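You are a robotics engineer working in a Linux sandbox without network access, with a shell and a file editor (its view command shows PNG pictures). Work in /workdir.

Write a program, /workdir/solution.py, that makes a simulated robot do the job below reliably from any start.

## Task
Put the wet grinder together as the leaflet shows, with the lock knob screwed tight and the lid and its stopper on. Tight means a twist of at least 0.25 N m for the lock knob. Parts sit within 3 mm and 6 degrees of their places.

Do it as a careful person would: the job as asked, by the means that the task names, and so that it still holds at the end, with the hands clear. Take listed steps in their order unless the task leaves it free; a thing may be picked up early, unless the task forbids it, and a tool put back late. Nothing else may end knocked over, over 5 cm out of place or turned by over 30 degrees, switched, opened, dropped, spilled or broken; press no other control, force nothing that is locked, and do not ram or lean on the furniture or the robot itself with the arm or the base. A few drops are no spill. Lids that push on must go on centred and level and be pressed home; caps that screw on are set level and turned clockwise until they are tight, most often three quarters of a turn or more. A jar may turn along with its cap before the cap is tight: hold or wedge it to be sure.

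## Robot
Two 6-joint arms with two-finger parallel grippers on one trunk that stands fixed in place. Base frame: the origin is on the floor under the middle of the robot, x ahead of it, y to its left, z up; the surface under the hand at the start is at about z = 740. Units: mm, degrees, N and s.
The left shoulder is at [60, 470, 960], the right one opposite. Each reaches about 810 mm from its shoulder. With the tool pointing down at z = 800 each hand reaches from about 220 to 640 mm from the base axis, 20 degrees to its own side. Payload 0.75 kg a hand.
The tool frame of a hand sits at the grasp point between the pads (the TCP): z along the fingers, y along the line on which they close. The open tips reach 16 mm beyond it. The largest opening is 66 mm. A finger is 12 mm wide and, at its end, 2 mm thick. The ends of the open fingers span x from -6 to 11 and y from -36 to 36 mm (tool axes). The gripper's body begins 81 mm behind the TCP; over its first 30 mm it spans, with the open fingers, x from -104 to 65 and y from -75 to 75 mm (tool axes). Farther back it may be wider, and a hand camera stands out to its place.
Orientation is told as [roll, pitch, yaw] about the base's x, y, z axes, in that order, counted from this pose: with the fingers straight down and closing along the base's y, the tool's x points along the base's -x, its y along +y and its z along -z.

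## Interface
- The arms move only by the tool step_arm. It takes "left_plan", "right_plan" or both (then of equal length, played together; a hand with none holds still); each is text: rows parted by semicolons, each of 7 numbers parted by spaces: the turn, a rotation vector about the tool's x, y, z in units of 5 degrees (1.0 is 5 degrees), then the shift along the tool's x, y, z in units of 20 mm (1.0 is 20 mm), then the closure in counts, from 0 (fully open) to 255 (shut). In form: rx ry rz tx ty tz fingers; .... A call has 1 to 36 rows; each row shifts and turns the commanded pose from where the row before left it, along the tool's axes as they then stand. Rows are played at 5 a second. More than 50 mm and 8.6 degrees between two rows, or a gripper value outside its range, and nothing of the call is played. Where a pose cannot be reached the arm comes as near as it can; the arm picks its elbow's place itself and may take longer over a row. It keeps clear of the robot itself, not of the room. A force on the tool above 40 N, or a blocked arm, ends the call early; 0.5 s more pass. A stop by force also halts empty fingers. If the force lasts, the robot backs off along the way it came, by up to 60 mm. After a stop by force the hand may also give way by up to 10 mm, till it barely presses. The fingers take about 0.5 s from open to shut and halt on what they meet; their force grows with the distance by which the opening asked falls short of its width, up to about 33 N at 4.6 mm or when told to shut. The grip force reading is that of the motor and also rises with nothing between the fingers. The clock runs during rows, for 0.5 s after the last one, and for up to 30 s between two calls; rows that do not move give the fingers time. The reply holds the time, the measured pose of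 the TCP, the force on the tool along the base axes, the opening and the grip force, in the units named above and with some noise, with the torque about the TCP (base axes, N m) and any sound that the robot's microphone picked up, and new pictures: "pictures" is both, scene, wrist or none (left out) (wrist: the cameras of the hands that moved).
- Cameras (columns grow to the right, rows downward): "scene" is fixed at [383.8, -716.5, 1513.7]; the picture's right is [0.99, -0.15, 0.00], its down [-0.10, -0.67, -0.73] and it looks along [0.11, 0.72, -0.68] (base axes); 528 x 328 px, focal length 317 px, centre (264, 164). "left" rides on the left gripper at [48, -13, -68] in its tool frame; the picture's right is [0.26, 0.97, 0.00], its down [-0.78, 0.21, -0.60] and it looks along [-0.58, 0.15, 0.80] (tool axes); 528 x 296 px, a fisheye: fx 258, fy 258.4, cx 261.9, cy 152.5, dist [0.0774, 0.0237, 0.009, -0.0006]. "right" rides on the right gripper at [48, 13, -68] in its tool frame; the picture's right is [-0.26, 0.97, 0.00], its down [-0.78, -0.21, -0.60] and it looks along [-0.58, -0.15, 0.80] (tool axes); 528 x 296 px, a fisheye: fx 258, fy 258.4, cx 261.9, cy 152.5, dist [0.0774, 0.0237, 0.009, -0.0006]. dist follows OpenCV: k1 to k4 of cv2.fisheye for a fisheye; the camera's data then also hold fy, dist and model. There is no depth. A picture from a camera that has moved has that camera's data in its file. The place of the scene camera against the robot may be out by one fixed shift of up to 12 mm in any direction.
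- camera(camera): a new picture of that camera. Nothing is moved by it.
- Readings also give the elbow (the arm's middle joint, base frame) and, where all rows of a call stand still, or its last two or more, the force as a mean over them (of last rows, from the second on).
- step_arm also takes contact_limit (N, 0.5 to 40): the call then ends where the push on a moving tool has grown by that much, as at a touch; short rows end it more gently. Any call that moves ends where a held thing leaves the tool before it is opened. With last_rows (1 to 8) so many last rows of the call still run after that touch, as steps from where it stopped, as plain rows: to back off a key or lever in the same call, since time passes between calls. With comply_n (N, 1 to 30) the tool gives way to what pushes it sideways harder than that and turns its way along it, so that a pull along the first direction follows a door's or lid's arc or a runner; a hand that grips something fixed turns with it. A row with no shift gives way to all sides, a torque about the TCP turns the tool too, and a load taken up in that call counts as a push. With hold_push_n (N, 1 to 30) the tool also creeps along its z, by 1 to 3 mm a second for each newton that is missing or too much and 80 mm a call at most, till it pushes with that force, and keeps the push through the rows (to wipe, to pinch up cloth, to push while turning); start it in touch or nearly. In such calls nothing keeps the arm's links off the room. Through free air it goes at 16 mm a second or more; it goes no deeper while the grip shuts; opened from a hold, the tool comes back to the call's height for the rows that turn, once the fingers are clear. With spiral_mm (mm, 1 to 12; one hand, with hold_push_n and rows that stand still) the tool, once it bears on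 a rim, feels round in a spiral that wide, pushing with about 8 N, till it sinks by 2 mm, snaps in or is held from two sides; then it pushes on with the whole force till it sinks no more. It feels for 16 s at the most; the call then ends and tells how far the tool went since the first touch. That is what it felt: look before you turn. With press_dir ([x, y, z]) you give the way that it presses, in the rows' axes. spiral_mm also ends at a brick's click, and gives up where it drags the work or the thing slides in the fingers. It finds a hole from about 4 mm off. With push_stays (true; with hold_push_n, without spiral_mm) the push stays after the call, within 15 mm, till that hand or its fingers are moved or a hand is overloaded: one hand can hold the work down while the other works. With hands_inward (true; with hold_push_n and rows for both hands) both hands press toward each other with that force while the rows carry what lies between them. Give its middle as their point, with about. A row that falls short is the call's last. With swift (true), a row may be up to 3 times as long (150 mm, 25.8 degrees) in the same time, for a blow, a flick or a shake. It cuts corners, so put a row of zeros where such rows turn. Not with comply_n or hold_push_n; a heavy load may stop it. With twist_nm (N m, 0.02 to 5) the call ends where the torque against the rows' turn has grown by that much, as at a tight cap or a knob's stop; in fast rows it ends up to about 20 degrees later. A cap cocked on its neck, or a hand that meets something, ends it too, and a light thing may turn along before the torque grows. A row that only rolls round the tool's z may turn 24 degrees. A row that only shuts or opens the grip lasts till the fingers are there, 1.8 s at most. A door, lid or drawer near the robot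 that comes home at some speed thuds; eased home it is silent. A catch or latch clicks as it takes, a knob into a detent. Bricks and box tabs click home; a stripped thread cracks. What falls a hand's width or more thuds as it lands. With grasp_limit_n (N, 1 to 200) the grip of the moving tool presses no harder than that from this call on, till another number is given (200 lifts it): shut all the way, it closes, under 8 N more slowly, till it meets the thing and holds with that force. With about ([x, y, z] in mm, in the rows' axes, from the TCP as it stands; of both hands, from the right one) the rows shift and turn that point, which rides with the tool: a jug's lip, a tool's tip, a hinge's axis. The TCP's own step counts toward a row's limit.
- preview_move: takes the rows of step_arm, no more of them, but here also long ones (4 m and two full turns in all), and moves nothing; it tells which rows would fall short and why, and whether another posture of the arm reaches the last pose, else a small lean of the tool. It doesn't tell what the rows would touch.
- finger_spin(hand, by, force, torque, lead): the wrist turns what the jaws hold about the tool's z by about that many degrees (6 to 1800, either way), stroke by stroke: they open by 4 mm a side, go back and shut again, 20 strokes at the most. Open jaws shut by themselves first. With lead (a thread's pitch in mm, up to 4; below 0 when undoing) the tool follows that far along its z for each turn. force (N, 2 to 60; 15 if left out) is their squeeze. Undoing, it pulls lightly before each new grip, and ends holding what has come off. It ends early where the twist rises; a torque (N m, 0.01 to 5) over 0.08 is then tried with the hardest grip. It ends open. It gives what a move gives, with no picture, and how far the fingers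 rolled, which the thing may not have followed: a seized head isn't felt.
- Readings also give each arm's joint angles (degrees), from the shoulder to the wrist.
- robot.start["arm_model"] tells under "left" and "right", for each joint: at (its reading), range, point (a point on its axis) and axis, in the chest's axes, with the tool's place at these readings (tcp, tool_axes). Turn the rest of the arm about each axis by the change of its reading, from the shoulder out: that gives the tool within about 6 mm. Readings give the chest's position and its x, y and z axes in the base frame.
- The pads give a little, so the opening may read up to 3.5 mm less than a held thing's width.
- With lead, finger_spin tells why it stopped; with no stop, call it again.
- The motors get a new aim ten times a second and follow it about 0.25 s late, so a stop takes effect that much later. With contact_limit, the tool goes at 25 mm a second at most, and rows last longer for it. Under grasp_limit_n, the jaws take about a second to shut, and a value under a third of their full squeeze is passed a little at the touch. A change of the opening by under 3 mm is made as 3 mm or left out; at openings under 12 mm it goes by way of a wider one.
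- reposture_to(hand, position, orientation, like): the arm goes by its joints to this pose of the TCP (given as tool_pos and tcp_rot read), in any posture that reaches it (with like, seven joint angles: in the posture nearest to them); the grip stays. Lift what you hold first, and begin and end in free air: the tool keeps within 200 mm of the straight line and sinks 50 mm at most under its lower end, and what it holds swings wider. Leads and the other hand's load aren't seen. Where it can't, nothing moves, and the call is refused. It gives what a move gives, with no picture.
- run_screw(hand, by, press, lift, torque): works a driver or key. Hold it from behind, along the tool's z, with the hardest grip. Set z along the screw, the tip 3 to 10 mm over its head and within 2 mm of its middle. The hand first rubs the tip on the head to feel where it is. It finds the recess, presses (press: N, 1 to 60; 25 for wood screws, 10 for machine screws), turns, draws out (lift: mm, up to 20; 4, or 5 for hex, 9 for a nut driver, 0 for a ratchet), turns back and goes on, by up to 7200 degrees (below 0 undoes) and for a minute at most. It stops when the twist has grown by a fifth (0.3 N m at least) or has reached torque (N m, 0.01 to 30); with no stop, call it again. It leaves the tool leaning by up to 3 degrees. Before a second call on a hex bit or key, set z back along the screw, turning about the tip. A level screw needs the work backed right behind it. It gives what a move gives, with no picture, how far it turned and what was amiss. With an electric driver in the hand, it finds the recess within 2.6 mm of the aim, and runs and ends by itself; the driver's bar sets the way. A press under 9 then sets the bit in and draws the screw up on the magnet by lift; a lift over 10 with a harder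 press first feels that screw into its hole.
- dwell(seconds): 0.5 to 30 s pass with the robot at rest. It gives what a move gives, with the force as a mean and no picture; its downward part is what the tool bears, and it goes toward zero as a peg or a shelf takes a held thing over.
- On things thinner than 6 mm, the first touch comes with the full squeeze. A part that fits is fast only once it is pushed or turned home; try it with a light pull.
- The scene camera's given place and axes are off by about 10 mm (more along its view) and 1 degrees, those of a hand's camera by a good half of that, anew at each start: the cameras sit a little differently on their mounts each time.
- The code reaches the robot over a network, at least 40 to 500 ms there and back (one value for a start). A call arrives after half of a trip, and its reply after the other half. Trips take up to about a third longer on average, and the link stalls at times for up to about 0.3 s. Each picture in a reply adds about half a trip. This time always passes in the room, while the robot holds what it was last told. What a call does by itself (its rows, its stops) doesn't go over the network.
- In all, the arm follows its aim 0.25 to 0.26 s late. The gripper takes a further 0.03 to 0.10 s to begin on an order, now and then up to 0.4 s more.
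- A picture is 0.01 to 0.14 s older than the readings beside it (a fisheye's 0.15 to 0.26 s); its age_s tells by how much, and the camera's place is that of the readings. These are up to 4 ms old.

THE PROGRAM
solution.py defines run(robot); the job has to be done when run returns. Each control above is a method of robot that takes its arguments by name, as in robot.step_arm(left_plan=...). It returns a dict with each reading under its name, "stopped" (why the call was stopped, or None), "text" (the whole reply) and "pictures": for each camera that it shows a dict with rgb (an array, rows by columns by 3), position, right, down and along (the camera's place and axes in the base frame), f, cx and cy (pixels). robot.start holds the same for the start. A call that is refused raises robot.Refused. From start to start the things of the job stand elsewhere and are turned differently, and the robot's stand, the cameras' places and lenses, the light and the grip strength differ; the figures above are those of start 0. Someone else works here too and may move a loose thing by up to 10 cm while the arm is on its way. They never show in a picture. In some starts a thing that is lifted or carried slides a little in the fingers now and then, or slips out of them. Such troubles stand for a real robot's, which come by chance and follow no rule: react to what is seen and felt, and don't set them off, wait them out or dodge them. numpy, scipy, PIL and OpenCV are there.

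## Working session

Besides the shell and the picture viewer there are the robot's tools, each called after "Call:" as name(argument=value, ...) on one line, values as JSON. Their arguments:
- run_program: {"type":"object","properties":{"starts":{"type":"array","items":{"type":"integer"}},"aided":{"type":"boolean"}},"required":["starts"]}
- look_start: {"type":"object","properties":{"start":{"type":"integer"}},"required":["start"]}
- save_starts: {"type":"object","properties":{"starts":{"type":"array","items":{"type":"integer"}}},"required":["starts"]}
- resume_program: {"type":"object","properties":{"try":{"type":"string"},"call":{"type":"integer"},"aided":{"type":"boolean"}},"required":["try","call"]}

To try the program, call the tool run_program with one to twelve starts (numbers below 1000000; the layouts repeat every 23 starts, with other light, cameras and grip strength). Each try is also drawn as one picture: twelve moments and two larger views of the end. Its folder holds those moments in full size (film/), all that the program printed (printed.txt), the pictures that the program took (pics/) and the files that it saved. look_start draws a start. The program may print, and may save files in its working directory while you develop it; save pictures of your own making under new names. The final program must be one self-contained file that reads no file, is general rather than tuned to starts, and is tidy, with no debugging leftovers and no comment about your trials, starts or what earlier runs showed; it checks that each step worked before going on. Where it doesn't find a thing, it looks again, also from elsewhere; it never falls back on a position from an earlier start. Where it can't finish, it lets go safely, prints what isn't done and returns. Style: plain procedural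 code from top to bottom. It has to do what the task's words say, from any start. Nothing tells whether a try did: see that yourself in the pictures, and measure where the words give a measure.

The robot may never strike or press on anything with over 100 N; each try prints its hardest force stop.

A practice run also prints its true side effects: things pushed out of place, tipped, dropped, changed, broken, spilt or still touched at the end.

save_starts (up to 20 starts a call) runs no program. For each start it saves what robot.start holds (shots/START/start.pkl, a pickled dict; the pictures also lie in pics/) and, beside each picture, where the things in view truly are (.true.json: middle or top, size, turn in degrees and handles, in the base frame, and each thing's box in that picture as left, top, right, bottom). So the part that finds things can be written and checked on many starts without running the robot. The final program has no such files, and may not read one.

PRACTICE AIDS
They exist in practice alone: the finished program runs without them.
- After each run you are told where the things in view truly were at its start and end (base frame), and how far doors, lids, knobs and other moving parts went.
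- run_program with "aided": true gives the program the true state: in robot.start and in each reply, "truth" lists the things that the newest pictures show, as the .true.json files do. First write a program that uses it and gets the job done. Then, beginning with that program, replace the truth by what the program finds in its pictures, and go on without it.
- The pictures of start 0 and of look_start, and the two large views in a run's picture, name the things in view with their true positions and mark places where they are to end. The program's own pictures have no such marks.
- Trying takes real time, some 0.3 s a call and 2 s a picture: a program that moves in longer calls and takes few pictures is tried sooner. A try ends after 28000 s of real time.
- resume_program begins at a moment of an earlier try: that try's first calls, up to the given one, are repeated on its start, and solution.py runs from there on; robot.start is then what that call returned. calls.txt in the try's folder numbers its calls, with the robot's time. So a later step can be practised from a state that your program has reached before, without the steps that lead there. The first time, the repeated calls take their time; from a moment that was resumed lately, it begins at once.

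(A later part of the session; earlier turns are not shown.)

```bash
cd /workdir; cat src/50_planning.py src/55_travel.py
```

```text
# ---------------------------------------------------------------- planning

ALL_ROUND = range(0, 360, 20)
GRIPS = {  # point pinched, directions of lean, width, lowest height for the fingertips, angles of lean, cost
    "post": [((0, 0, 156), (-20, 0, 20), 15, 146, (30, 40, 50, 60), 0)],
    "drum": [((0, 0, 54), ALL_ROUND, 26, 30, (20, 25), 0)],
    "lid": [((0, 0, 80), ALL_ROUND, 48.4, 72.5, range(-10, 41, 10), 0)],
    "stopper": [((0, 0, 23), ALL_ROUND, 18, 16.5, range(-30, 51, 10), 0)],
    "plate": [((0, 0, 11.5), ALL_ROUND, 28, 6.7, range(-30, 51, 10), 0)],
    "ring": [((0, 0, 7), ALL_ROUND, 23.8, 1.7, range(-40, 61, 10), 0)],
    "knob": [((0, 0, 16), ALL_ROUND, 38.5, 8, range(-50, 61, 10), 0)],
    "holder": [(apply(rz(turn), (27, 0, 56)), (turn, turn + 180), 28.4, 30, range(-40, 51, 10), 0) for turn in range(0, 360, 90)],
    "roller": [((0, 0, 23), (90, 270), 50, 14, range(-40, 41, 10), 0)],
    "wiper": [((u, 0, 62), (0, 180), 5, 0, range(-45, 46, 15), u / 30) for u in (28, 40)]
             + [((66, 0, z), (90 + 90 * side,), 5, 0, side * np.arange(30, 91, 15), 1) for z in (36, 48, 60) for side in (-1, 1)],
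}
ROUND = ("drum", "lid", "stopper", "plate", "ring", "knob")
HOVER = 50.0
NEAREST = 160.0


def other(hand):
    return RIGHT if hand == LEFT else LEFT


def standing(without=()):
    return [(shape_of(name), pose) for name, pose in state.poses.items() if name not in without]


def carried(hand, q):
    """The arm's bodies and the part that it holds."""
    things = arm_things(hand, q, state.arms[hand].opening)
    if hand in state.held:
        name, grasp = state.held[hand]
        things.append((shape_of(name), true_tool(hand, q) @ grasp))
    return things


def obstacles(hand):
    """What the arm must keep clear of: the things on the table, the other arm and what that holds."""
    return standing() + carried(other(hand), state.arms[other(hand)].q)


def gap(moving, things, reach=30.0):
    """The least distance between the moving (shape, pose) bodies and the things or the table."""
    points = np.concatenate([apply(pose, shape.skin) for shape, pose in moving])
    low, high = points.min(0), points.max(0)
    middles = [apply(pose, shape.middle) for shape, pose in things]
    near = [thing for thing, middle in zip(things, middles) if norm(middle - middle.clip(low, high)) < thing[0].radius + reach]
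    return min(distance(near, points, reach).min(), low[2] - TABLE)


def hand_things(tool, opening):
    return [(state.shapes["palm"], tool)] + [(state.shapes["finger"], pose) for pose in finger_poses(tool, opening)]


def grips_of(name):
    """The ways to hold a part: the tool's pose in the part's frame before and after closing, the width, and a cost."""
    kind = kind_of(name)
    if kind not in state.grips:
        state.grips[kind] = []
        for point, azimuths, width, lowest, leans, cost in GRIPS[kind]:
            for azimuth, lean, skew in product(azimuths, leans, (0, -15, 15) if kind == "holder" else (0,)):
                beyond = (point[2] - lowest - 5.2 * abs(np.sin(np.radians(lean)))) / max(np.cos(np.radians(lean)), 0.1)
                pinch = shift(-0.5 if kind == "knob" else -3.2, 0, min(beyond, 5 if skew else 10) - 16)
                tool, closed = (pointing(point, azimuth + turn, lean) @ pinch for turn in (skew, 0))
                skin = np.concatenate([apply(pose, shape.skin) for shape, pose in hand_things(tool, width + 6 + abs(skew) / 3)])
                if local_distance(shape_of(name), skin).min() > 0.5:
                    extra = (lean / (90 if kind in ("wiper", "post") else 30)) ** 2 + abs(skew) / 2
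                    state.grips[kind].append(SimpleNamespace(tool=tool, closed=closed, width=width, cost=cost + extra))
    return state.grips[kind]


def strain(hand, tools):
    """How awkward each tool pose is for the arm; infinite where it cannot be reached."""
    q = joints_for(hand, tools)
    cost = (np.maximum(0, 68 - q[..., 2]) / 22) ** 2 + (q[..., 3] / 60) ** 2 + ((q[..., 4] - 70) / 70) ** 2 + (q[..., 5] / 140) ** 4
    wrist = tools[..., 0, 3] - HAND_LENGTH * tools[..., 0, 2]
    return np.where((slack(q) > 1) & (wrist > NEAREST + 10), cost + np.maximum(0, 1.5 - slack(q) / 5) ** 2, np.inf)


def raised(poses, height):
    return poses + (shift(z=height) - np.eye(4))


def grip_costs(hand, name, poses, rise):
    """Cost of each grip at each pose of a part, if the arm can also raise it from there."""
    grips = grips_of(name)
    tools = np.array(poses)[:, None] @ np.array([grip.tool for grip in grips])
    low, high = strain(hand, tools), strain(hand, raised(tools, rise))
    if name == "knob" and hand == LEFT:
        low[:, [angle(grip.tool[:3, 2], -UP) > 1 for grip in grips]] = np.inf
    return np.where(np.abs(joints_for(hand, tools) - joints_for(hand, raised(tools, rise))).max(-1) < 60,
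                    (low + high) / 2 + [grip.cost for grip in grips], np.inf)


def crowding(hand, tool, width, things, rise):
    """Cost for coming close to things on the way down to a tool pose, and the opening to come with."""
    for spare, cost in ((24, 0), (14, 0.7), (8, 2)):
        opening = min(width + spare, FULL_OPENING)
        bodies = [arm_things(hand, joints_for(hand, raised(tool, z)), opening) for z in (0, 0.4 * rise, rise)]
        body = min(gap(arm[:2], things, 20) for arm in bodies)
        if body < 6:
            break
        tips = gap(bodies[0][2:], things, 6)
        higher = min(gap([(shape, raised(pose, z)) for shape, pose in bodies[0][2:]], things, 6) for z in (5, 0.4 * rise, rise))
        if tips > 0.5 and higher > 2.5:
            return cost + ((20 - body) / 8) ** 2 + ((6 - higher) / 2.5) ** 2, opening
    return np.inf, FULL_OPENING


def twins_of(name, pose):
    """Poses in which a part is the same as in this one."""
    kind = kind_of(name)
    turns = ALL_ROUND if kind in ROUND else (0, 180) if kind == "holder" else (0,)
    return [pose @ rx(turn) for turn in (-12, 0, 12)] if kind == "roller" else [pose @ rz(turn) for turn in turns]


def plan_carry(hand, name, start, goals, rise, tries=60):
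    """The best grip for taking a part from start to one of the goals, with its cost, or None."""
    things, grips = standing([name]), grips_of(name)
    costs = grip_costs(hand, name, [start], HOVER) + grip_costs(hand, name, goals, rise)
    best, known = None, {}
    for k, g in zip(*np.unravel_index(np.argsort(costs, None), costs.shape)):
        if not costs[k, g] < (best.cost if best else np.inf) or tries <= 0:
            break
        if g not in known:
            known[g], tries = crowding(hand, start @ grips[g].tool, grips[g].width, things, HOVER), tries - 1
        if costs[k, g] + known[g][0] < (best.cost if best else np.inf):
            at_goal, tries = crowding(hand, goals[k] @ grips[g].tool, grips[g].width, things, rise), tries - 1
            cost = costs[k, g] + known[g][0] + at_goal[0]
            if cost < (best.cost if best else np.inf):
                best = SimpleNamespace(cost=cost, grip=grips[g], goal=goals[k], opening=known[g][1], release=at_goal[1])
    return best


def free_spots(name):
    """Level, free places on the table between the arms, the handiest first."""
    shape, things = shape_of(name), standing((name, "board", "mat"))
    foot = {"roller": 38, "holder": 40, "plate": 36, "stopper": 26}.get(kind_of(name), 19)
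    spots = []
    for x in np.arange(state.table_edge + foot + 12, 520, 12):
        for y in np.arange(-200, 200, 12):
            heights = support(np.c_[circle(foot, 16) + (x, y), np.zeros(16)])
            room = distance(things, np.array([[x, y, heights[0] + z] for z in (10, 40, 70)]), 150).min() - shape.radius
            far = [norm((x, y) - SHOULDER[hand][:2]) for hand in HANDS]
            if np.ptp(heights) == 0 and room > 10 and max(far) < 690:
                spots.append(((np.maximum(0, np.array(far) - 520) ** 2).sum() / 60 ** 2 + (max(0, 70 - room) / 30) ** 2, x, y))
    chosen = []
    for _, x, y in sorted(spots):
        if all(np.hypot(x - u, y - v) > 22 for u, v in chosen):
            chosen.append((x, y))
    return chosen


def plan_relay(name, goals, rise):
    """A place where the right hand can put a part down and the left hand can take it on to a goal."""
    turns = {"roller": range(0, 360, 20), "holder": range(0, 180, 15)}.get(kind_of(name), (0,))
    start = state.poses[name]
    onward, fetch = grip_costs(LEFT, name, goals, rise).min(0), grip_costs(RIGHT, name, [start], HOVER)
    places = [set_down(name, shift(x, y) @ rz(turn)) for x, y in free_spots(name)[:14] for turn in turns]
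    bounds = [(onward + grip_costs(LEFT, name, [place], HOVER)).min() + (fetch + grip_costs(RIGHT, name, twins_of(name, place), HOVER)).min()
              for place in places]
    best, tried = None, 0
    for k in np.argsort(bounds):
        if not bounds[k] < (best.total - 1 if best else np.inf) or (best and tried > 12):
            break
        tried += 1
        second = plan_carry(LEFT, name, places[k], goals, rise, 14)
        first = second and plan_carry(RIGHT, name, start, twins_of(name, places[k]), HOVER, 30)
        if first and first.cost + second.cost < (best.total if best else np.inf):
            best, first.total = first, first.cost + second.cost
    return best


def handy_grips(hand, name, poses, rise, count):
    """The best few grips for a part at one of the poses."""
    things, grips, found = standing([name]), grips_of(name), {}
    costs = grip_costs(hand, name, poses, rise)
    for k, g in zip(*np.unravel_index(np.argsort(costs, None)[:90], costs.shape)):
        if np.isfinite(costs[k, g]) and g not in found and len(found) < count:
            cost, opening = crowding(hand, poses[k] @ grips[g].tool, grips[g].width, things, rise)
            if np.isfinite(cost):
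                found[g] = SimpleNamespace(cost=costs[k, g] + cost, grip=grips[g], goal=poses[k], opening=opening, release=opening)
    return list(found.values())


def hands_apart(give, take, width):
    """The least gap between two hands on one part, as the one comes and the other leaves."""
    wide, backs = min(width + 22, FULL_OPENING), [shift(z=-back) for back in (0, 20, 45)]
    cases = [(hand_things(give @ back, wide), hand_things(take, width)) for back in backs]
    cases += [(hand_things(take @ back, wide), hand_things(give, width)) for back in backs]
    return min(distance(still, np.concatenate([apply(pose, shape.skin) for shape, pose in moving])).min() for moving, still in cases)


def meeting_place(name, give, take):
    """The cost and the pose of a part at which both arms can hold it by these tool poses."""
    turns = np.array([rz(yaw) @ ry(pitch) @ rx(roll) for yaw in range(0, 360, 20) for pitch in (-30, 0, 30) for roll in range(-60, 61, 30)])
    poses = np.concatenate([shift(x, y, z) @ turns for x in (300, 380) for y in (-110, -30) for z in (940, 1040)])
    costs = sum(strain(hand, poses @ tool @ shift(z=-back)) for hand, tool in ((RIGHT, give), (LEFT, take)) for back in (0, HOVER)) / 2
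    costs += (angle(poses[:, :3, 2], UP) / 50) ** 2
    things = standing([name])
    for k in np.argsort(costs)[:40]:
        if np.isfinite(costs[k]):
            right, left = ([arm_things(hand, joints_for(hand, poses[k] @ tool @ shift(z=-back)), FULL_OPENING) for back in (0, HOVER)]
                           for hand, tool in ((RIGHT, give), (LEFT, take)))
            if min([gap(arm, things, 40) for arm in right + left] + [gap(right[0][:1], left[0], 40), gap(left[0][:1], right[0], 40)]) > 35:
                return costs[k], poses[k]
    return np.inf, None


def plan_handover(name, gives, goals, rise):
    """Of the right hand's grips, the one from which the left can best take a part on to a goal, and where they meet."""
    twins = [rx(turn) for turn in range(-120, 121, 30)] if kind_of(name) == "roller" else [np.eye(4)]
    pairs = []
    for give, take, twin in product(gives, handy_grips(LEFT, name, goals, rise, 20), twins):
        if 55 < angle(give.grip.tool[:3, 2], (twin @ take.grip.tool)[:3, 2]) < 150:
            pairs.append((give.cost + take.cost, give, take, twin))
    best, tried = None, 0
    for cost, give, take, twin in sorted(pairs, key=lambda pair: pair[0]):
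        if best and (tried > 25 or cost > best.cost):
            break
        apart = hands_apart(give.grip.tool, twin @ take.grip.tool, take.grip.width)
        if apart > 5:
            more, place = meeting_place(name, give.grip.tool, twin @ take.grip.tool)
            cost, tried = cost + more + (max(0, 15 - apart) / 4) ** 2, tried + 1
            if cost < (best.cost if best else np.inf):
                best = SimpleNamespace(cost=cost, give=give, take=take, twin=twin, place=place)
    return best


def plan_drag():
    """How far to draw the base toward the left arm, which cannot reach over the post from above where it stands."""
    base, shape = state.poses["base"], shape_of("base")
    outline = apply(base, np.r_[shape.skin, shape.skin[shape.skin[:, 2] < 14] * (1, 1, 0.3)])
    things = standing(("base", "post"))
    free, choices = distance(things, outline).min(), []
    for slant in range(-40, 21, 5):
        for length in range(0, 240, 6):
            step = -length * line_of_sight(bearing(LEFT, base[:3, 3]) - slant, 0)
            if distance(things, outline + step).min() < min(9, free - 0.5) or base[0, 3] + step[0] < state.table_edge + 140:
                break
            far = norm((base[:3, 3] + step - SHOULDER[LEFT])[:2])
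            choices.append(((max(0, far - 490) / 15) ** 2 + (slant / 20) ** 2 + length / 40, step))
    return min(choices, key=lambda choice: choice[0], default=(0, np.zeros(3)))[1]


# ---------------------------------------------------------------- travelling and looking

MARGIN = 25.0
LEVERS = np.array([10.0, 11.0, 8.0, 4.0, 4.0, 2.0])


def room(hand, q, things):
    """How far the arm is from the things, the trunk and the bounds of its work space."""
    moving = carried(hand, q)
    x, y, z = np.array([apply(moving[1][1], (0, 0, depth)) for depth in (0, -HAND_LENGTH)]).T
    return min(gap(moving, things), x.min() - NEAREST + MARGIN, 780 - np.abs(y).max(), 1500 - z.max())


def righted(hand, q, allowed):
    """Joint angles changed so that a heavy part, which would swing in the fingers, leans no more than allowed."""
    if not state.arms[hand].load:
        return q
    tool = true_tool(hand, q)
    axis = (tool @ state.held[hand][1])[:3, 2]
    return joints_for(hand, nudge(tool, tool[:3, 3], np.r_[0, 0, 0, unit(np.cross(axis, UP)) * max(0, angle(axis, UP) - allowed)]))


def way_between(hand, a, b):
    """Joint angles along the straight way from a to b."""
    allowed = max(angle((true_tool(hand, q) @ state.held[hand][1])[:3, 2], UP) for q in (a, b)) + 2 if hand in state.held else 0
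    return np.array([righted(hand, q, allowed) for q in np.linspace(a, b, int(norm((b - a) * LEVERS) / 20) + 2)])


def passable(hand, a, b, things, ends, widening):
    """Whether the way between two sets of joint angles keeps its margin, which may shrink toward tight ends."""
    way = way_between(hand, a, b)
    if slack(way).min() < min(0, slack(a), slack(b)) - 0.1 or np.abs(np.diff(way, axis=0)).max() > 15:
        return False
    if not all(can_lift(hand, q) for q in way[np.maximum.accumulate(way[:, 1]) - way[:, 1] > 1.5] if state.arms[hand].load):
        return False
    for k in np.argsort(np.arange(len(way)) * 0.618 % 1)[::-1]:
        needed = min([MARGIN] + [free - 1.5 + widening * norm((way[k] - end) * LEVERS) for end, free in ends])
        if room(hand, way[k], things) < needed:
            return False
    return True


def route(hand, goal, widening):
    """Corners of a free way to these joint angles, or None."""
    start, things = state.arms[hand].q, obstacles(hand)
    ends = [(start, max(room(hand, start, things), -3)), (goal, room(hand, goal, things))]
    if ends[1][1] < 1:
        return None
    if passable(hand, start, goal, things, ends, widening):
        return [start, goal]
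    random, nodes = np.random.default_rng(1), []
    for q in (start, goal):
        tool = true_tool(hand, q)
        nodes += [joints_for(hand, pose) for z in (30, 70, 130) for pose in (raised(tool, z), tool @ shift(z=-z))]
        nodes += [q - (0, up, out, 0, 0, 0) for up, out in ((8, 0), (20, 0), (35, 0), (20, -15), (40, -30))]
    for share in random.uniform(0, 1, 90):
        nodes.append(start + share * (goal - start) + random.normal((0, -18, 5, 0, 0, 0), (15, 14, 18, 12, 15, 15)))
    nodes = [righted(hand, q, 1) for q in nodes]
    nodes = [start, goal] + [q for q in nodes if slack(q) > 1 and room(hand, q, things) > min(MARGIN, ends[0][1], ends[1][1])]
    lengths, checked = norm((np.array(nodes)[:, None] - nodes) * LEVERS) + 40, set()
    while len(checked) < 150:
        before = dijkstra(lengths, indices=1, return_predecessors=True)[1]
        if before[0] < 0:
            break
        chain = [0]
        while chain[-1] != 1:
            chain.append(before[chain[-1]])
        for a, b in zip(chain, chain[1:]):
            if (a, b) not in checked:
                checked.add((a, b))
                if not passable(hand, nodes[a], nodes[b], things, ends, widening):
                    lengths[a, b] = lengths[b, a] = np.inf
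                    break
        else:
            return [nodes[k] for k in chain]
    return None


def travel(hand, pose, pace=1.0):
    """Takes the tool to a pose by a free way."""
    arm, goal = state.arms[hand], joints_for(hand, pose)
    if slack(goal) < 0:
        raise Trouble("the %s arm cannot reach there" % hand)
    if not arm.anchored or arm.load < 10:
        anchor(hand)
    corners = route(hand, goal, 0.08) or route(hand, goal, 0.01)
    if not corners:
        raise Trouble("no free way for the %s arm" % hand)
    way = np.concatenate([way_between(hand, a, b) for a, b in zip(corners, corners[1:])])
    reply = follow(hand, timed(hand, way, pace * (0.6 if arm.load else 1)))
    if reply["stopped"] or np.abs(arm.q - goal).max() > 6:
        relax(hand)
        raise Trouble("the %s arm was stopped on its way" % hand)


def park(hand):
    place = (300, -SENSE[hand] * 400, 1080)
    travel(hand, pointing(place, bearing(hand, place), 5))


def pictures(*hands):
    """New pictures from the cameras of these hands, at rest."""
    reply = play({hand: [state.arms[hand].aim] * 2 for hand in hands}, pictures="wrist")
    return [make_view(hand, reply["pictures"][hand]) for hand in hands]


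def viewpoint(hand, points, direction, away, things=None):
    """A tool pose from which the camera sees the points, from about so far away and about along a direction."""
    things, middle = obstacles(hand) if things is None else things, np.mean(points, 0)
    eye, sight = lens(hand)[:3, 3], unit((-0.42, -0.12 * SENSE[hand], 0.9))
    turns = np.array([pointing(middle, bearing(hand, middle) + azimuth, lean, spin) for azimuth in range(-90, 91, 15)
                      for lean in range(0, 106, 15) for spin in range(-150, 151, 30)])
    scales = np.array([1.0, 1.25, 1.6, 2.1])
    tools = np.concatenate([turns @ frame(-eye - away * scale * sight) for scale in scales])
    costs = 0.5 * strain(hand, tools) + np.repeat(3 * (scales - 1), len(turns))
    costs += (angle(tools[:, :3, :3] @ sight, direction) / 20) ** 2 + norm((joints_for(hand, tools) - state.arms[hand].q) * LEVERS) / 1500
    best, looked = (np.inf, None), 0
    for k in np.argsort(costs)[:600]:
        if not costs[k] < best[0] or looked > 40:
            break
        if room(hand, joints_for(hand, tools[k]), things) > MARGIN:
            hidden, looked = 1 - unhidden(things, points, apply(tools[k], eye)).mean(), looked + 1
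            best = min(best, (costs[k] + 12 * hidden, tools[k]), key=lambda choice: choice[0])
    if best[1] is None:
        raise Trouble("no place for the %s camera to look from" % hand)
    return best[1]


def line_of_sight(azimuth, dip):
    return (rz(azimuth) @ ry(dip))[:3, 0]


def look(hand, points, direction, away):
    travel(hand, viewpoint(hand, np.reshape(points, (-1, 3)), direction, away))
    return pictures(hand)[0]
```

```bash
cd /workdir; cat src/65_handling.py src/dev.py mk.py lg.sh; cat /tmp/fresh.py /tmp/resume.py
```

```text
# ---------------------------------------------------------------- picking up and putting down

WEIGHTS = {"drum": 14.0, "roller": 4.7, "lid": 2.0}


def move(hand, goal, pace=0.5):
    """A straight move that is not meant to touch anything."""
    reply = glide(hand, goal, pace)
    if reply["stopped"]:
        raise Trouble("the %s arm was stopped: %s" % (hand, reply["stopped"]))


def confirm(hand, name):
    """Fits a resting part to a new picture; if it is not where it was, its place is forgotten."""
    pose, share = fit(name, state.poses[name], pictures(hand), looseness(name, state.poses[name], 4))
    if share < 0.55 * SIGNS[kind_of(name)][4]:
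        state.lost[name] = state.poses.pop(name)[:3, 3]
        raise Trouble("the %s is not where it was" % name)
    note(name, pose)


def measure_grasp(hand, views):
    """Fits the held part's pose in the hand."""
    name, grasp = state.held[hand]
    grasp, share = fit(name, grasp, views, (3, 1, 3, 2, 5, 2), hand, pivot=inv(grasp)[:3, 3])
    state.held[hand] = name, grasp
    return share


def close_on(hand, name, grip):
    """Shuts the fingers and checks by their opening that they have the part."""
    set_grip(hand, SHUT, grasp_limit_n=10 if name == "ring" else 200)
    hold_still(hand, 4)
    if not -5 < state.arms[hand].opening - grip.width < 4:
        open_to(hand, grip.width + 14)
        raise Trouble("the %s hand did not get hold of the %s" % (hand, name))


def take_as_held(hand, name, pose, grip):
    """Notes a part as held; the closing fingers have centred it between them."""
    slip = inv(pose @ grip.tool) @ tool_pose(hand)
    state.held[hand] = name, shift(-slip[0, 3], 0, -slip[2, 3]) @ inv(grip.closed)
    set_load(hand, WEIGHTS.get(kind_of(name), 0.0))


def pick_up(hand, name, plan):
    set_grip(hand, OPEN)
    travel(hand, raised(state.poses[name] @ plan.grip.tool, HOVER))
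    confirm(hand, name)
    state.arms[hand].grip = closure_for(plan.opening)
    move(hand, raised(state.poses[name] @ plan.grip.tool, 20))
    confirm(hand, name)
    goal = state.poses[name] @ plan.grip.tool
    settle(hand, raised(goal, 20), tolerance=(1.5, 1.5, 5), tries=3)
    descend(hand, goal, step=5, tolerance=1.0)
    settle(hand, goal, tolerance=(1.2, 1.2, 1), tries=4)
    close_on(hand, name, plan.grip)
    take_as_held(hand, name, state.poses.pop(name), plan.grip)
    move(hand, raised(tool_pose(hand), HOVER), 0.3)
    measure_grasp(hand, pictures(hand))


def let_go(hand, opening, rise):
    """Takes the part's weight off the arm, opens the fingers and raises them off the part."""
    name, grasp = state.held.pop(hand)
    state.poses[name] = tool_pose(hand) @ grasp
    set_load(hand, 0.0)
    open_to(hand, opening)
    move(hand, raised(tool_pose(hand), rise), 0.4)


def put_down(hand, place, opening):
    """Stands the held part on the table."""
    name = state.held[hand][0]
    travel(hand, raised(place @ inv(state.held[hand][1]), HOVER))
    measure_grasp(hand, pictures(hand))
    goal = place @ inv(state.held[hand][1])
    move(hand, raised(goal, 14))
    descend(hand, raised(goal, -5), step=3, push=3, tolerance=2)
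    let_go(hand, opening, HOVER)
    state.poses[name] = set_down(name, frame(state.poses[name][:3, 3], place[:3, :3]))


def hand_over(name, plan):
    """The right hand holds its part out, and the left hand takes it."""
    travel(RIGHT, plan.place @ inv(state.held[RIGHT][1]))
    measure_grasp(RIGHT, pictures(RIGHT))
    part, grip = tool_pose(RIGHT) @ state.held[RIGHT][1] @ plan.twin, plan.take.grip
    set_grip(LEFT, OPEN)
    travel(LEFT, part @ grip.tool @ shift(z=-HOVER))
    for back in (22, 0):
        part, share = fit(name, part, pictures(LEFT), (2.5, 2.5, 2.5, 1, 1, 1))
        if share < 0.15:
            raise Trouble("the left camera does not see the %s in the right hand" % name)
        state.arms[LEFT].grip = closure_for(grip.width + 20)
        move(LEFT, part @ grip.tool @ shift(z=-back), 0.3)
    settle(LEFT, part @ grip.tool, tolerance=(1, 1, 1))
    close_on(LEFT, name, grip)
    take_as_held(LEFT, name, part, grip)
    del state.held[RIGHT]
    set_load(RIGHT, 0.0)
    relax(LEFT)
    open_to(RIGHT, grip.width + 20)
    move(RIGHT, tool_pose(RIGHT) @ shift(z=-HOVER), 0.4)
    measure_grasp(LEFT, pictures(LEFT))


def locate_base():
    """Fits the base to pictures from both sides."""
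    base, views = state.poses["base"], []
    for hand in HANDS:
        for azimuth in (-25, 35):
            sight = line_of_sight(bearing(hand, base[:3, 3]) + azimuth, 35)
            views.append(look(hand, apply(base, [(0, 0, z) for z in (140, 180, 220)]) - 20 * sight, sight, 240))
    pose, share = fit("base", base, views, (5, 5, 0.7, 0.3, 0.3, 9))
    if share < 0.5:
        find("base", views)
    else:
        note("base", pose)
    pose = fit("base", state.poses["base"], views, (2, 2, 0.7, 0.3, 0.3, 2))[0]
    note("base", fit("post", pose, views, (1.5, 1.5, 0.7, 0.2, 0.2, 0))[0])


def draw_base(step):
    """Slides the base by its post, low down so that it cannot tip."""
    base, arm = state.poses["base"], state.arms[LEFT]
    turned_base = frame(base[:3, 3]) @ rz(heading(-step))
    plan = plan_carry(LEFT, "post", turned_base, [frame(step) @ turned_base], 10)
    if plan is None:
        raise Trouble("no way to take hold of the post")
    grip = turned_base @ plan.grip.tool
    set_grip(LEFT, OPEN)
    travel(LEFT, grip @ shift(z=-70))
    seen, share = fit("post", base, pictures(LEFT), (4, 4, 0.7, 0.2, 0.2, 0))
    if share < 0.2:
        raise Trouble("the base is not where it was")
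    grip = frame(seen[:3, 3] - base[:3, 3]) @ grip
    move(LEFT, grip)
    settle(LEFT, grip, tolerance=(1.5, 1.5, 2), tries=3)
    close_on(LEFT, "post", plan.grip)
    for _ in range(int(norm(step) / 5) + 20):
        gone = (tool_pose(LEFT) - grip)[:3, 3] @ unit(step)
        if gone > norm(step) - 3:
            break
        change = joints_for(LEFT, frame(unit(step) * min(gone + 12, norm(step))) @ grip) - arm.q
        if play({LEFT: timed_again(LEFT, np.linspace(arm.aim, arm.aim + 0.8 * change, 3)[1:])})["stopped"]:
            break
    note("base", frame((tool_pose(LEFT) - grip)[:3, 3] * (1, 1, 0)) @ seen)
    open_to(LEFT, FULL_OPENING)
    move(LEFT, tool_pose(LEFT) @ shift(z=-70))


def bring_base_near():
    """Draws the base into the left arm's reach; it may turn as it slides, so this goes by short pulls."""
    for attempt in range(6):
        locate_base()
        step = plan_drag()
        if norm(step) < 20 or attempt == 5:
            return
        park(RIGHT)
        draw_base(step / np.ceil(norm(step) / 100))


import pickle, time, os, sys, base64, zlib, traceback
np.set_printoptions(precision=2, suppress=True, linewidth=200)
def dlog(name, **kw):
    with open('log.pkl','ab') as f: pickle.dump((name, kw), f)
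def snapshot():
    return {k:v for k,v in vars(state).items() if k not in ('robot','shapes','grips')}
def pp(T): return np.r_[T[:3,3],heading(T[:2,0]),angle(T[:3,2],UP)].round(1)
class Spy:
    def __init__(s, robot): s.r=robot; s.start=robot.start; s.Refused=robot.Refused; s.n=0; s.last=robot.start; dlog('start',reply=robot.start)
    def __getattr__(s, k):
        f=getattr(s.r,k)
        def g(**kw):
            r=f(**kw); s.n+=1; s.last=r
            dlog(k, n=s.n, args=kw, reply=dict(r), aims={h:a.aim.copy() for h,a in state.arms.items() if hasattr(a,'aim')}, state=snapshot() if r.get('pictures') else None)
            if r.get('stopped'): print('   [%d] stopped: %s'%(s.n,r['stopped']))
            for l in r['text'].split('\n'):
                if 'sound' in l or 'fell short' in l or 'heard' in l: print('   [%d]'%s.n,l[:200])
            return r
        return g
def checkpoint(tag):
    dlog('checkpoint',tag=tag,n=state.robot.n,state=snapshot(),reply={}); print('== %s: call %d t %.0f cpu %.0f'%(tag,state.robot.n,state.robot.last.get('t',0),time.process_time()),flush=True)
def restore(robot):
    robot=Spy(robot); state.robot,state.shapes,state.grips=robot,make_shapes(),{}
    n,s=pickle.loads(zlib.decompress(base64.b64decode(RESUME))); vars(state).update(s); robot.n=n; take_readings(robot.start); return robot
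def traced(name,fmt):
    f=globals()[name]
    def g(*a,**k):
        r=f(*a,**k); t=fmt(r,*a,**k)
        if t: print('   [%d] %s %s'%(state.robot.n,name,t),flush=True)
        return r
    globals()[name]=g
def tracing():
    traced('search',lambda r,n,v:len(v)!=26 and '%s %s %.2f'%(n,pp(r[0]),r[1]))
    traced('fit',lambda r,n,p,v,s,c=None,**k: sys._getframe(2).f_code.co_name not in ('search','refine','<genexpr>','<listcomp>','find_jaws') and '%s in %s by %s: %.2f d %s'%(n,sys._getframe(2).f_code.co_name,''.join(x.hand[0] for x in v),r[1],np.r_[apply(r[0],shape_of(n).middle)-apply(p,shape_of(n).middle),untwist(r[0]@inv(p))[3:]].round(1)))
    traced('close_on',lambda r,h,n,g:'%s %s opening %.1f'%(h,n,state.arms[h].opening))
    traced('plan_drag',lambda r:'%s from %s'%(r,pp(state.poses['base'])))
    traced('draw_base',lambda r,s:'%s'%pp(state.poses['base']))
"mk.py [run tag]: build solution.py with dev hooks; with a run and a checkpoint tag, embed that state for resume_program"
import sys,glob,pickle,zlib,base64,ast
src=''.join(open(f).read() for f in sorted(glob.glob('/workdir/src/[0-9]*.py')))+open('/workdir/src/dev.py').read()
if len(sys.argv)>2:
    f=open(glob.glob('/workdir/runs/%s/log.pkl'%sys.argv[1])[0],'rb'); ck=None
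    while True:
        try: n,k=pickle.load(f)
        except Exception: break
        if n=='checkpoint' and k['tag']==sys.argv[2]: ck=k
    st=ck['state']
    import numpy as np
    for a in st['arms'].values():
        for key,v in (('load',0.0),('bias',np.zeros((2,6))),('anchored',True)):
            if not hasattr(a,key): setattr(a,key,v)
    src+='RESUME=%r\n'%base64.b64encode(zlib.compress(pickle.dumps((ck['n'],st)))).decode(); print('call',ck['n'])
src+=open('/tmp/main.py').read(); ast.parse(src); open('/workdir/solution.py','w').write(src)
OMP_NUM_THREADS=1 python3 /tmp/lg.py "$@" | sed 's/  */ /g; s/\[ /[/g; s/-0\. /0 /g; s/ 0\. / 0 /g; s/\[0\. /[0 /g'
def run(robot):
    begin(Spy(robot)); tracing(); work()
def run(robot):
    restore(robot); tracing(); work()
```

```bash
cd /workdir; cat /tmp/lg.py /tmp/ed.py /tmp/vw.py /tmp/tx.py; cat dv.py; ls runs | tail -8; cat runs/026_start1/printed.txt | cut -c1-200 | head -70
```

```text
exec(open('/workdir/dv.py').read())
run,h,a,b=sys.argv[1],sys.argv[2],int(sys.argv[3]),int(sys.argv[4])
L,V=session(run,'none'); prev=None
for n,k in L:
    if 'left_tool_pos' in k['reply']:
        take_readings(k['reply']); A=state.arms[h]
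        if a<=k.get('n',0)<=b and (h+'_plan' in k['args'] or k['args'].get('hand')==h):
            print(k['n'],n if n!='step_arm' else 'r%d'%(k['args'][h+'_plan'].count(';')+1),tool_pose(h)[:3,3].round(1),'dA',((k['aims'][h]-prev[1]) if prev else A.q).round(1),'dq',((A.q-prev[0]) if prev else A.q).round(1),'lag',(k['aims'][h]-A.q).round(1),'Fz %.0f'%A.force[2],'STOP' if k['reply']['stopped'] else '')
            prev=A.q.copy(),k['aims'][h]
def sub(f,a,b):
    f='/workdir/src/'+f; s=open(f).read(); assert s.count(a)==1,(f,s.count(a),a); open(f,'w').write(s.replace(a,b))
def redef(f,name,new):
    import re
    f='/workdir/src/'+f; s=open(f).read(); m=re.search(r'^def %s\(.*?(?=^\S|\Z)'%name,s,re.S|re.M) 
    i=s.index('\ndef %s('%name)+1; m=re.search(r'\n\n\n(?=\S)|\n*\Z',s[i:]); open(f,'w').write(s[:i]+new.strip('\n')+s[i+m.start():])
"vw.py RUN n1,n2.. [k]: pictures with the believed poses drawn"
exec(open('/workdir/dv.py').read())
L,V=session(sys.argv[1],'none'); ns=[int(x) for x in sys.argv[2].split(',')]; names=sys.argv[3].split(',') if len(sys.argv)>3 and sys.argv[3] else []; k=float(sys.argv[4]) if len(sys.argv)>4 else 1.5
ims=[]
for v in V:
    if v.n in ns:
        state.poses=dict(v.poses); P=dict(v.poses); P.update({n:true_tool(h,v.hands[h][0])@g for h,(n,g) in v.held.items()})
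        ims.append(label(draw(v,[(n,P[n]) for n in names if n in P],k),'%d %s'%(v.n,v.hand)))
        print(v.n,v.hand,{n:pp(P[n]).round(1).tolist() for n in names if n in P})
sheet(ims,2)
exec(open('/workdir/dv.py').read())
L=load(sys.argv[1]); ns=[int(x) for x in sys.argv[2].split(',')]
for n,k in L:
    if k.get('n') in ns and 'text' in k['reply']:
        print('##',k['n'],n,{a:(v if not isinstance(v,str) else v[:150]) for a,v in k['args'].items()})
        print('\n'.join(l for l in k['reply']['text'].split('\n') if not l.startswith(('right_','chest'))))
"offline helpers: replay logs with the source modules"
import glob, pickle, sys, time, os
_src=''.join(open(f).read() for f in sorted(glob.glob('/workdir/src/[0-9]*.py')))
open('/workdir/tmp/_all.py','w').write(_src)
exec(compile(_src,'/workdir/tmp/_all.py','exec'))
from tools import grid
np.set_printoptions(precision=2, suppress=True, linewidth=200)
def load(run):
    d=glob.glob(f'/workdir/runs/{run}') or glob.glob(f'/workdir/runs/{run}*'); f=open(d[0]+'/log.pkl','rb'); L=[]
    while True:
        try: L.append(pickle.load(f))
        except Exception: return L
def restart(L):
    r=L[0][1]['reply']
    if len(r.get('pictures') or {})<3: r=load('013_start0')[0][1]['reply']
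    begin(SimpleNamespace(start=r,reposture_to=lambda **k:r,Refused=KeyError))
def bgr(rgb): return np.ascontiguousarray(rgb[:,:,::-1])
def survey_views(L):
    restart(L); V=[]
    for n,k in L[1:]:
        r=k['reply']
        if 'left_tool_pos' in r: take_readings(r)
        for h,p in (r.get('pictures') or {}).items():
            if h!='scene': V.append(make_view(h,p))
    return V
def sviews(s):
    V=survey_views(load('010_start%d'%s)); E=pickle.load(open(f'/workdir/tmp/cal_{s}.pkl','rb'))
    for h in HANDS: state.arms[h].errors=E[h]; state.arms[h].stand=mounting(h,E[h])
    balance_colours(V)
    for v in V: v.pose=true_camera(v.hand,v.q)
    return V
def oldviews(run='006'):
    from tools import log
    sviews(0); V=[]
    for n,r in log(run):
        take_readings(r)
        for h,p in r['pictures'].items(): V.append(make_view(h,p))
    return V
def rect(v,o,u,w,hw,hh,k=2,gridmm=20,gamma=1):
    a,b=np.meshgrid(np.arange(-hw*k,hw*k+1)/k,-np.arange(-hh*k,hh*k+1)/k)
    X=np.array(o)+a[...,None]*np.array(u)+b[...,None]*np.array(w); uv=project(v,X).astype(np.float32)
    im=cv2.remap(bgr(v.rgb),uv,None,cv2.INTER_CUBIC)
    if gamma!=1: im=(255*(im/255.)**gamma).astype(np.uint8)
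    ov=im.copy()
    for x in range(-(hw//gridmm)*gridmm,hw+1,gridmm):
        cv2.line(ov,((x+hw)*k,0),((x+hw)*k,2*hh*k),(255,255,0),1); cv2.putText(im,str(x),((x+hw)*k+2,2*hh*k-3),0,.35,(0,255,255),1)
    for y in range(-(hh//gridmm)*gridmm,hh+1,gridmm):
        cv2.line(ov,(0,(hh-y)*k),(2*hw*k,(hh-y)*k),(255,255,0),1); cv2.putText(im,str(y),(2,(hh-y)*k-2),0,.35,(0,255,255),1)
    return cv2.addWeighted(im,.7,ov,.3,0)
import json
def truth(s):
    T={}
    for c in('scene','left','right'):
        for t in json.load(open(f'/workdir/shots/{s}/pics/000_{c}.true.json'))['things']: T.setdefault(t['name'],{})[tuple(t['centre'])]=t
    return {k:list(v.values()) for k,v in T.items()}
def draw(v,items,k=2,crop=None,hide=True,mode='dots'):
    "items: list of (name,pose)"
    im=cv2.resize(bgr(v.rgb),None,fx=k,fy=k,interpolation=cv2.INTER_CUBIC); P=[]
    for name,pose in items:
        e=visible_edges(shape_of(name),pose,v,surroundings(v,[name]) if hide else [])
        for p,o in zip(e.pixels,e.outline):
            c=((p+.5)*k-.5); cv2.circle(im,tuple((c*16).round().astype(int)),14,(255,0,255) if o else (0,255,0),-1,cv2.LINE_AA,4)
        P.append(e.pixels)
    if crop:
        P=np.concatenate(P); c=(P.min(0)+P.max(0))/2 if len(P) else project(v,items[0][1][:3,3])
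        w,h=(crop,crop) if np.isscalar(crop) else crop
        M=np.float32([[1,0,-(c[0]*k-w/2)//1],[0,1,-(c[1]*k-h/2)//1]]); im=cv2.warpAffine(im,M,(w,h))
    return im
def near_views(V,p,n=6,border=20):
    c=[(norm(v.pose[:3,3]-p),i) for i,v in enumerate(V) if in_picture(v,project(v,p),border) and not finger_mask(v,3)[tuple(project(v,p)[::-1].astype(int))]]
    return [V[i] for _,i in sorted(c)[:n]]
def pp(T): return np.r_[T[:3,3],heading(T[:2,0]),angle(T[:3,2],UP)]
STARTS=(0,1,2,3,4,5,6,8,14,15,21,23)
def descend(f,x,steps,iters=3):
    x=np.array(x,float); steps=np.array(steps,float)*np.ones(len(x)); best=f(x); print('start',best)
    for it in range(iters):
        for i in range(len(x)):
            for sg in (1,-1):
                ok=False
                while True:
                    y=x.copy(); y[i]+=sg*steps[i]; v=f(y)
                    if v>best+1e-4: best,x,ok=v,y,True
                    else: break
                if ok: break
        steps*=.5; print(it,round(best,4),x,flush=True)
    return x
def session(run,upto=None):
    "views of a run with the state at its first checkpoint (or last picture)"
    L=load(run); restart(L); V=[]; last=None
    for n,k in L[1:]:
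        if k.get('state'): last=k['state']
        if n=='checkpoint' and (upto is None or k['tag']==upto): break
    if last:
        import copy
        for h in HANDS:
            for f in('errors','stand','jaws','tint','mount'): setattr(state.arms[h],f,getattr(last['arms'][h],f))
    for n,k in L[1:]:
        r=k['reply']
        if 'left_tool_pos' in r: take_readings(r)
        for h,p in (r.get('pictures') or {}).items():
            if h!='scene':
                state.held=k['state']['held']; v=make_view(h,p); v.n=k['n']; v.poses=k['state']['poses']; V.append(v)
    state.held={}; state.poses=dict(last['poses']); state.table_edge=last.get('table_edge')
    return L,V
def sheet(ims,cols,name='tmp/a.png',scale=1):
    h=max(i.shape[0] for i in ims); w=max(i.shape[1] for i in ims)
    ims=[np.pad(i,((0,h-i.shape[0]),(0,w-i.shape[1]),(0,0))) for i in ims]; ims+=[np.zeros_like(ims[0])]*(-len(ims)%cols)
    cv2.imwrite(name,cv2.resize(np.vstack([np.hstack(ims[i:i+cols]) for i in range(0,len(ims),cols)]),None,fx=scale,fy=scale,interpolation=cv2.INTER_AREA))
def label(im,t): cv2.putText(im,str(t),(4,16),0,.5,(0,0,0),3); cv2.putText(im,str(t),(4,16),0,.5,(255,255,255),1); return im
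def at(run,tag):
    "restore the state of a checkpoint offline"
    L=load(run); restart(L)
    for n,k in L:
        if n=='checkpoint' and k['tag']==tag: vars(state).update(k['state'])
    return L
022_start0
023_start0
024_start0
025_start0
026_start1
026_start2
026_start3
026_start4
== stock: call 28 t 58 cpu 35
   [40] fit base in locate_base by llrr: 0.66 d [ 0.4 -0.6 -0.4 -0.1  0.   0.1]
   [40] fit base in locate_base by llrr: 0.66 d [ 0.1 -0.  -0.1 -0.  -0.   0. ]
   [40] fit post in locate_base by llrr: 0.57 d [-0.1 -0.2  0.2  0.1 -0.  -0. ]
   [40] plan_drag [-83.51  47.36  -0.  ] from [518.3  91.5 739.3  93.1   0.2]
   [46] fit post in draw_base by l: 0.65 d [ 0.   0.3 -0.1 -0.   0.  -0. ]
   [50] close_on left post opening 14.8
   [66] draw_base [435.4 139.1 739.1  93.1   0.2]
   [78] fit base in locate_base by llrr: 0.68 d [ 3.2 -4.8  0.1  0.   0.1 -1.2]
   [78] fit base in locate_base by llrr: 0.68 d [-0. -0.  0.  0.  0. -0.]
   [78] fit post in locate_base by llrr: 0.58 d [-0.1 -0.3 -0.   0.1 -0.1  0. ]
   [78] plan_drag [-9.64  7.15 -0.  ] from [438.5 134.2 739.3  91.9   0.2]
== base: call 78 t 169 cpu 37
   [84] fit drum in confirm by l: 0.55 d [ 0.5  0.1 -0.   0.3  0.2 -0. ]
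   [86] fit drum in confirm by l: 0.51 d [-0.6  1.3 -0.4 -0.3 -0.1 -0. ]
   [94] close_on left drum opening 25.7
   [96] fit drum in measure_grasp by l: 0.40 d [-0.1  0.3  0.7  0.1 -0.4 -0. ]
== drum held: call 96 t 197 cpu 37
   [109] fit drum in measure_grasp by rrl: 0.41 d [-0.3  0.3  2.7 -0.   0.8 -0.2]
   [109] fit drum in misplacement by r: 0.52 d [-0.7 -1.3  1.7 -0.  -0.   0. ]
   [109] fit post in misplacement by r: 0.75 d [-0.   0.5  1.3 -0.  -0.  -0. ]
   [109] fit drum in misplacement by r: 0.35 d [ 1.4 -0.4  0.1 -0.   0.   0. ]
   [109] fit post in misplacement by r: 0.56 d [-0.2  0.4  0.5  0.   0.   0. ]
   [109] fit drum in misplacement by l: 0.44 d [-0.2  0.3  0.6  0.   0.  -0. ]
   [109] fit post in misplacement by l: 0.00 d [0. 0. 0. 0. 0. 0.]
   error [-0.41 -1.64  0.19] views 61 apart
== drum lined up: call 109 t 224 cpu 40
   [125] at 131 aside [0. 0.] miss [-0.2 -0.1 -2.9 -1.7 -2.2  0.1] short 0.0 push -0.9
   [147] at 90 aside [0. 0.] miss [ 0.4  0.3  1.4 -2.2 -2.9  0. ] short 0.0 push -0.4
   [148] on: short 88.8 push 6.2 [ -1.31   0.84 -83.77  -2.08  -2.52   0.02]
Trouble: the drum stays 84 mm too high.
== trouble 148: call 148 t 259 cpu 40
   [158] stopped: stopped in row 10 (left hand): the force on the tool passed its limit at 40 N (the readings are from after the stop); the commanded pose is now the measured one
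Trouble: the left arm was stopped on its way.
== trouble 159: call 159 t 275 cpu 40
Trouble: no free way for the left arm.
== trouble 168: call 168 t 287 cpu 41
Trouble: no free way for the left arm.
== trouble 177: call 177 t 301 cpu 42
   [186] stopped: stopped in row 5 (left hand): the force on the tool passed its limit at 40 N (the readings are from after the stop); the commanded pose is now the measured one
Trouble: no free way for the left arm.
== trouble 187: call 187 t 314 cpu 42
Trouble: no free way for the left arm.
== trouble 196: call 196 t 326 cpu 43
   [205] stopped: stopped in row 5 (left hand): the force on the tool passed its limit at 40 N (the readings are from after the stop); the commanded pose is now the measured one
Trouble: no free way for the left arm.
== trouble 206: call 206 t 340 cpu 45
Trouble: no free way for the left arm.
== trouble 215: call 215 t 353 cpu 45
Not put on: drum, holder, roller 1, roller 2, wiper 1, wiper 2, plate, ring, knob, lid, stopper.
```

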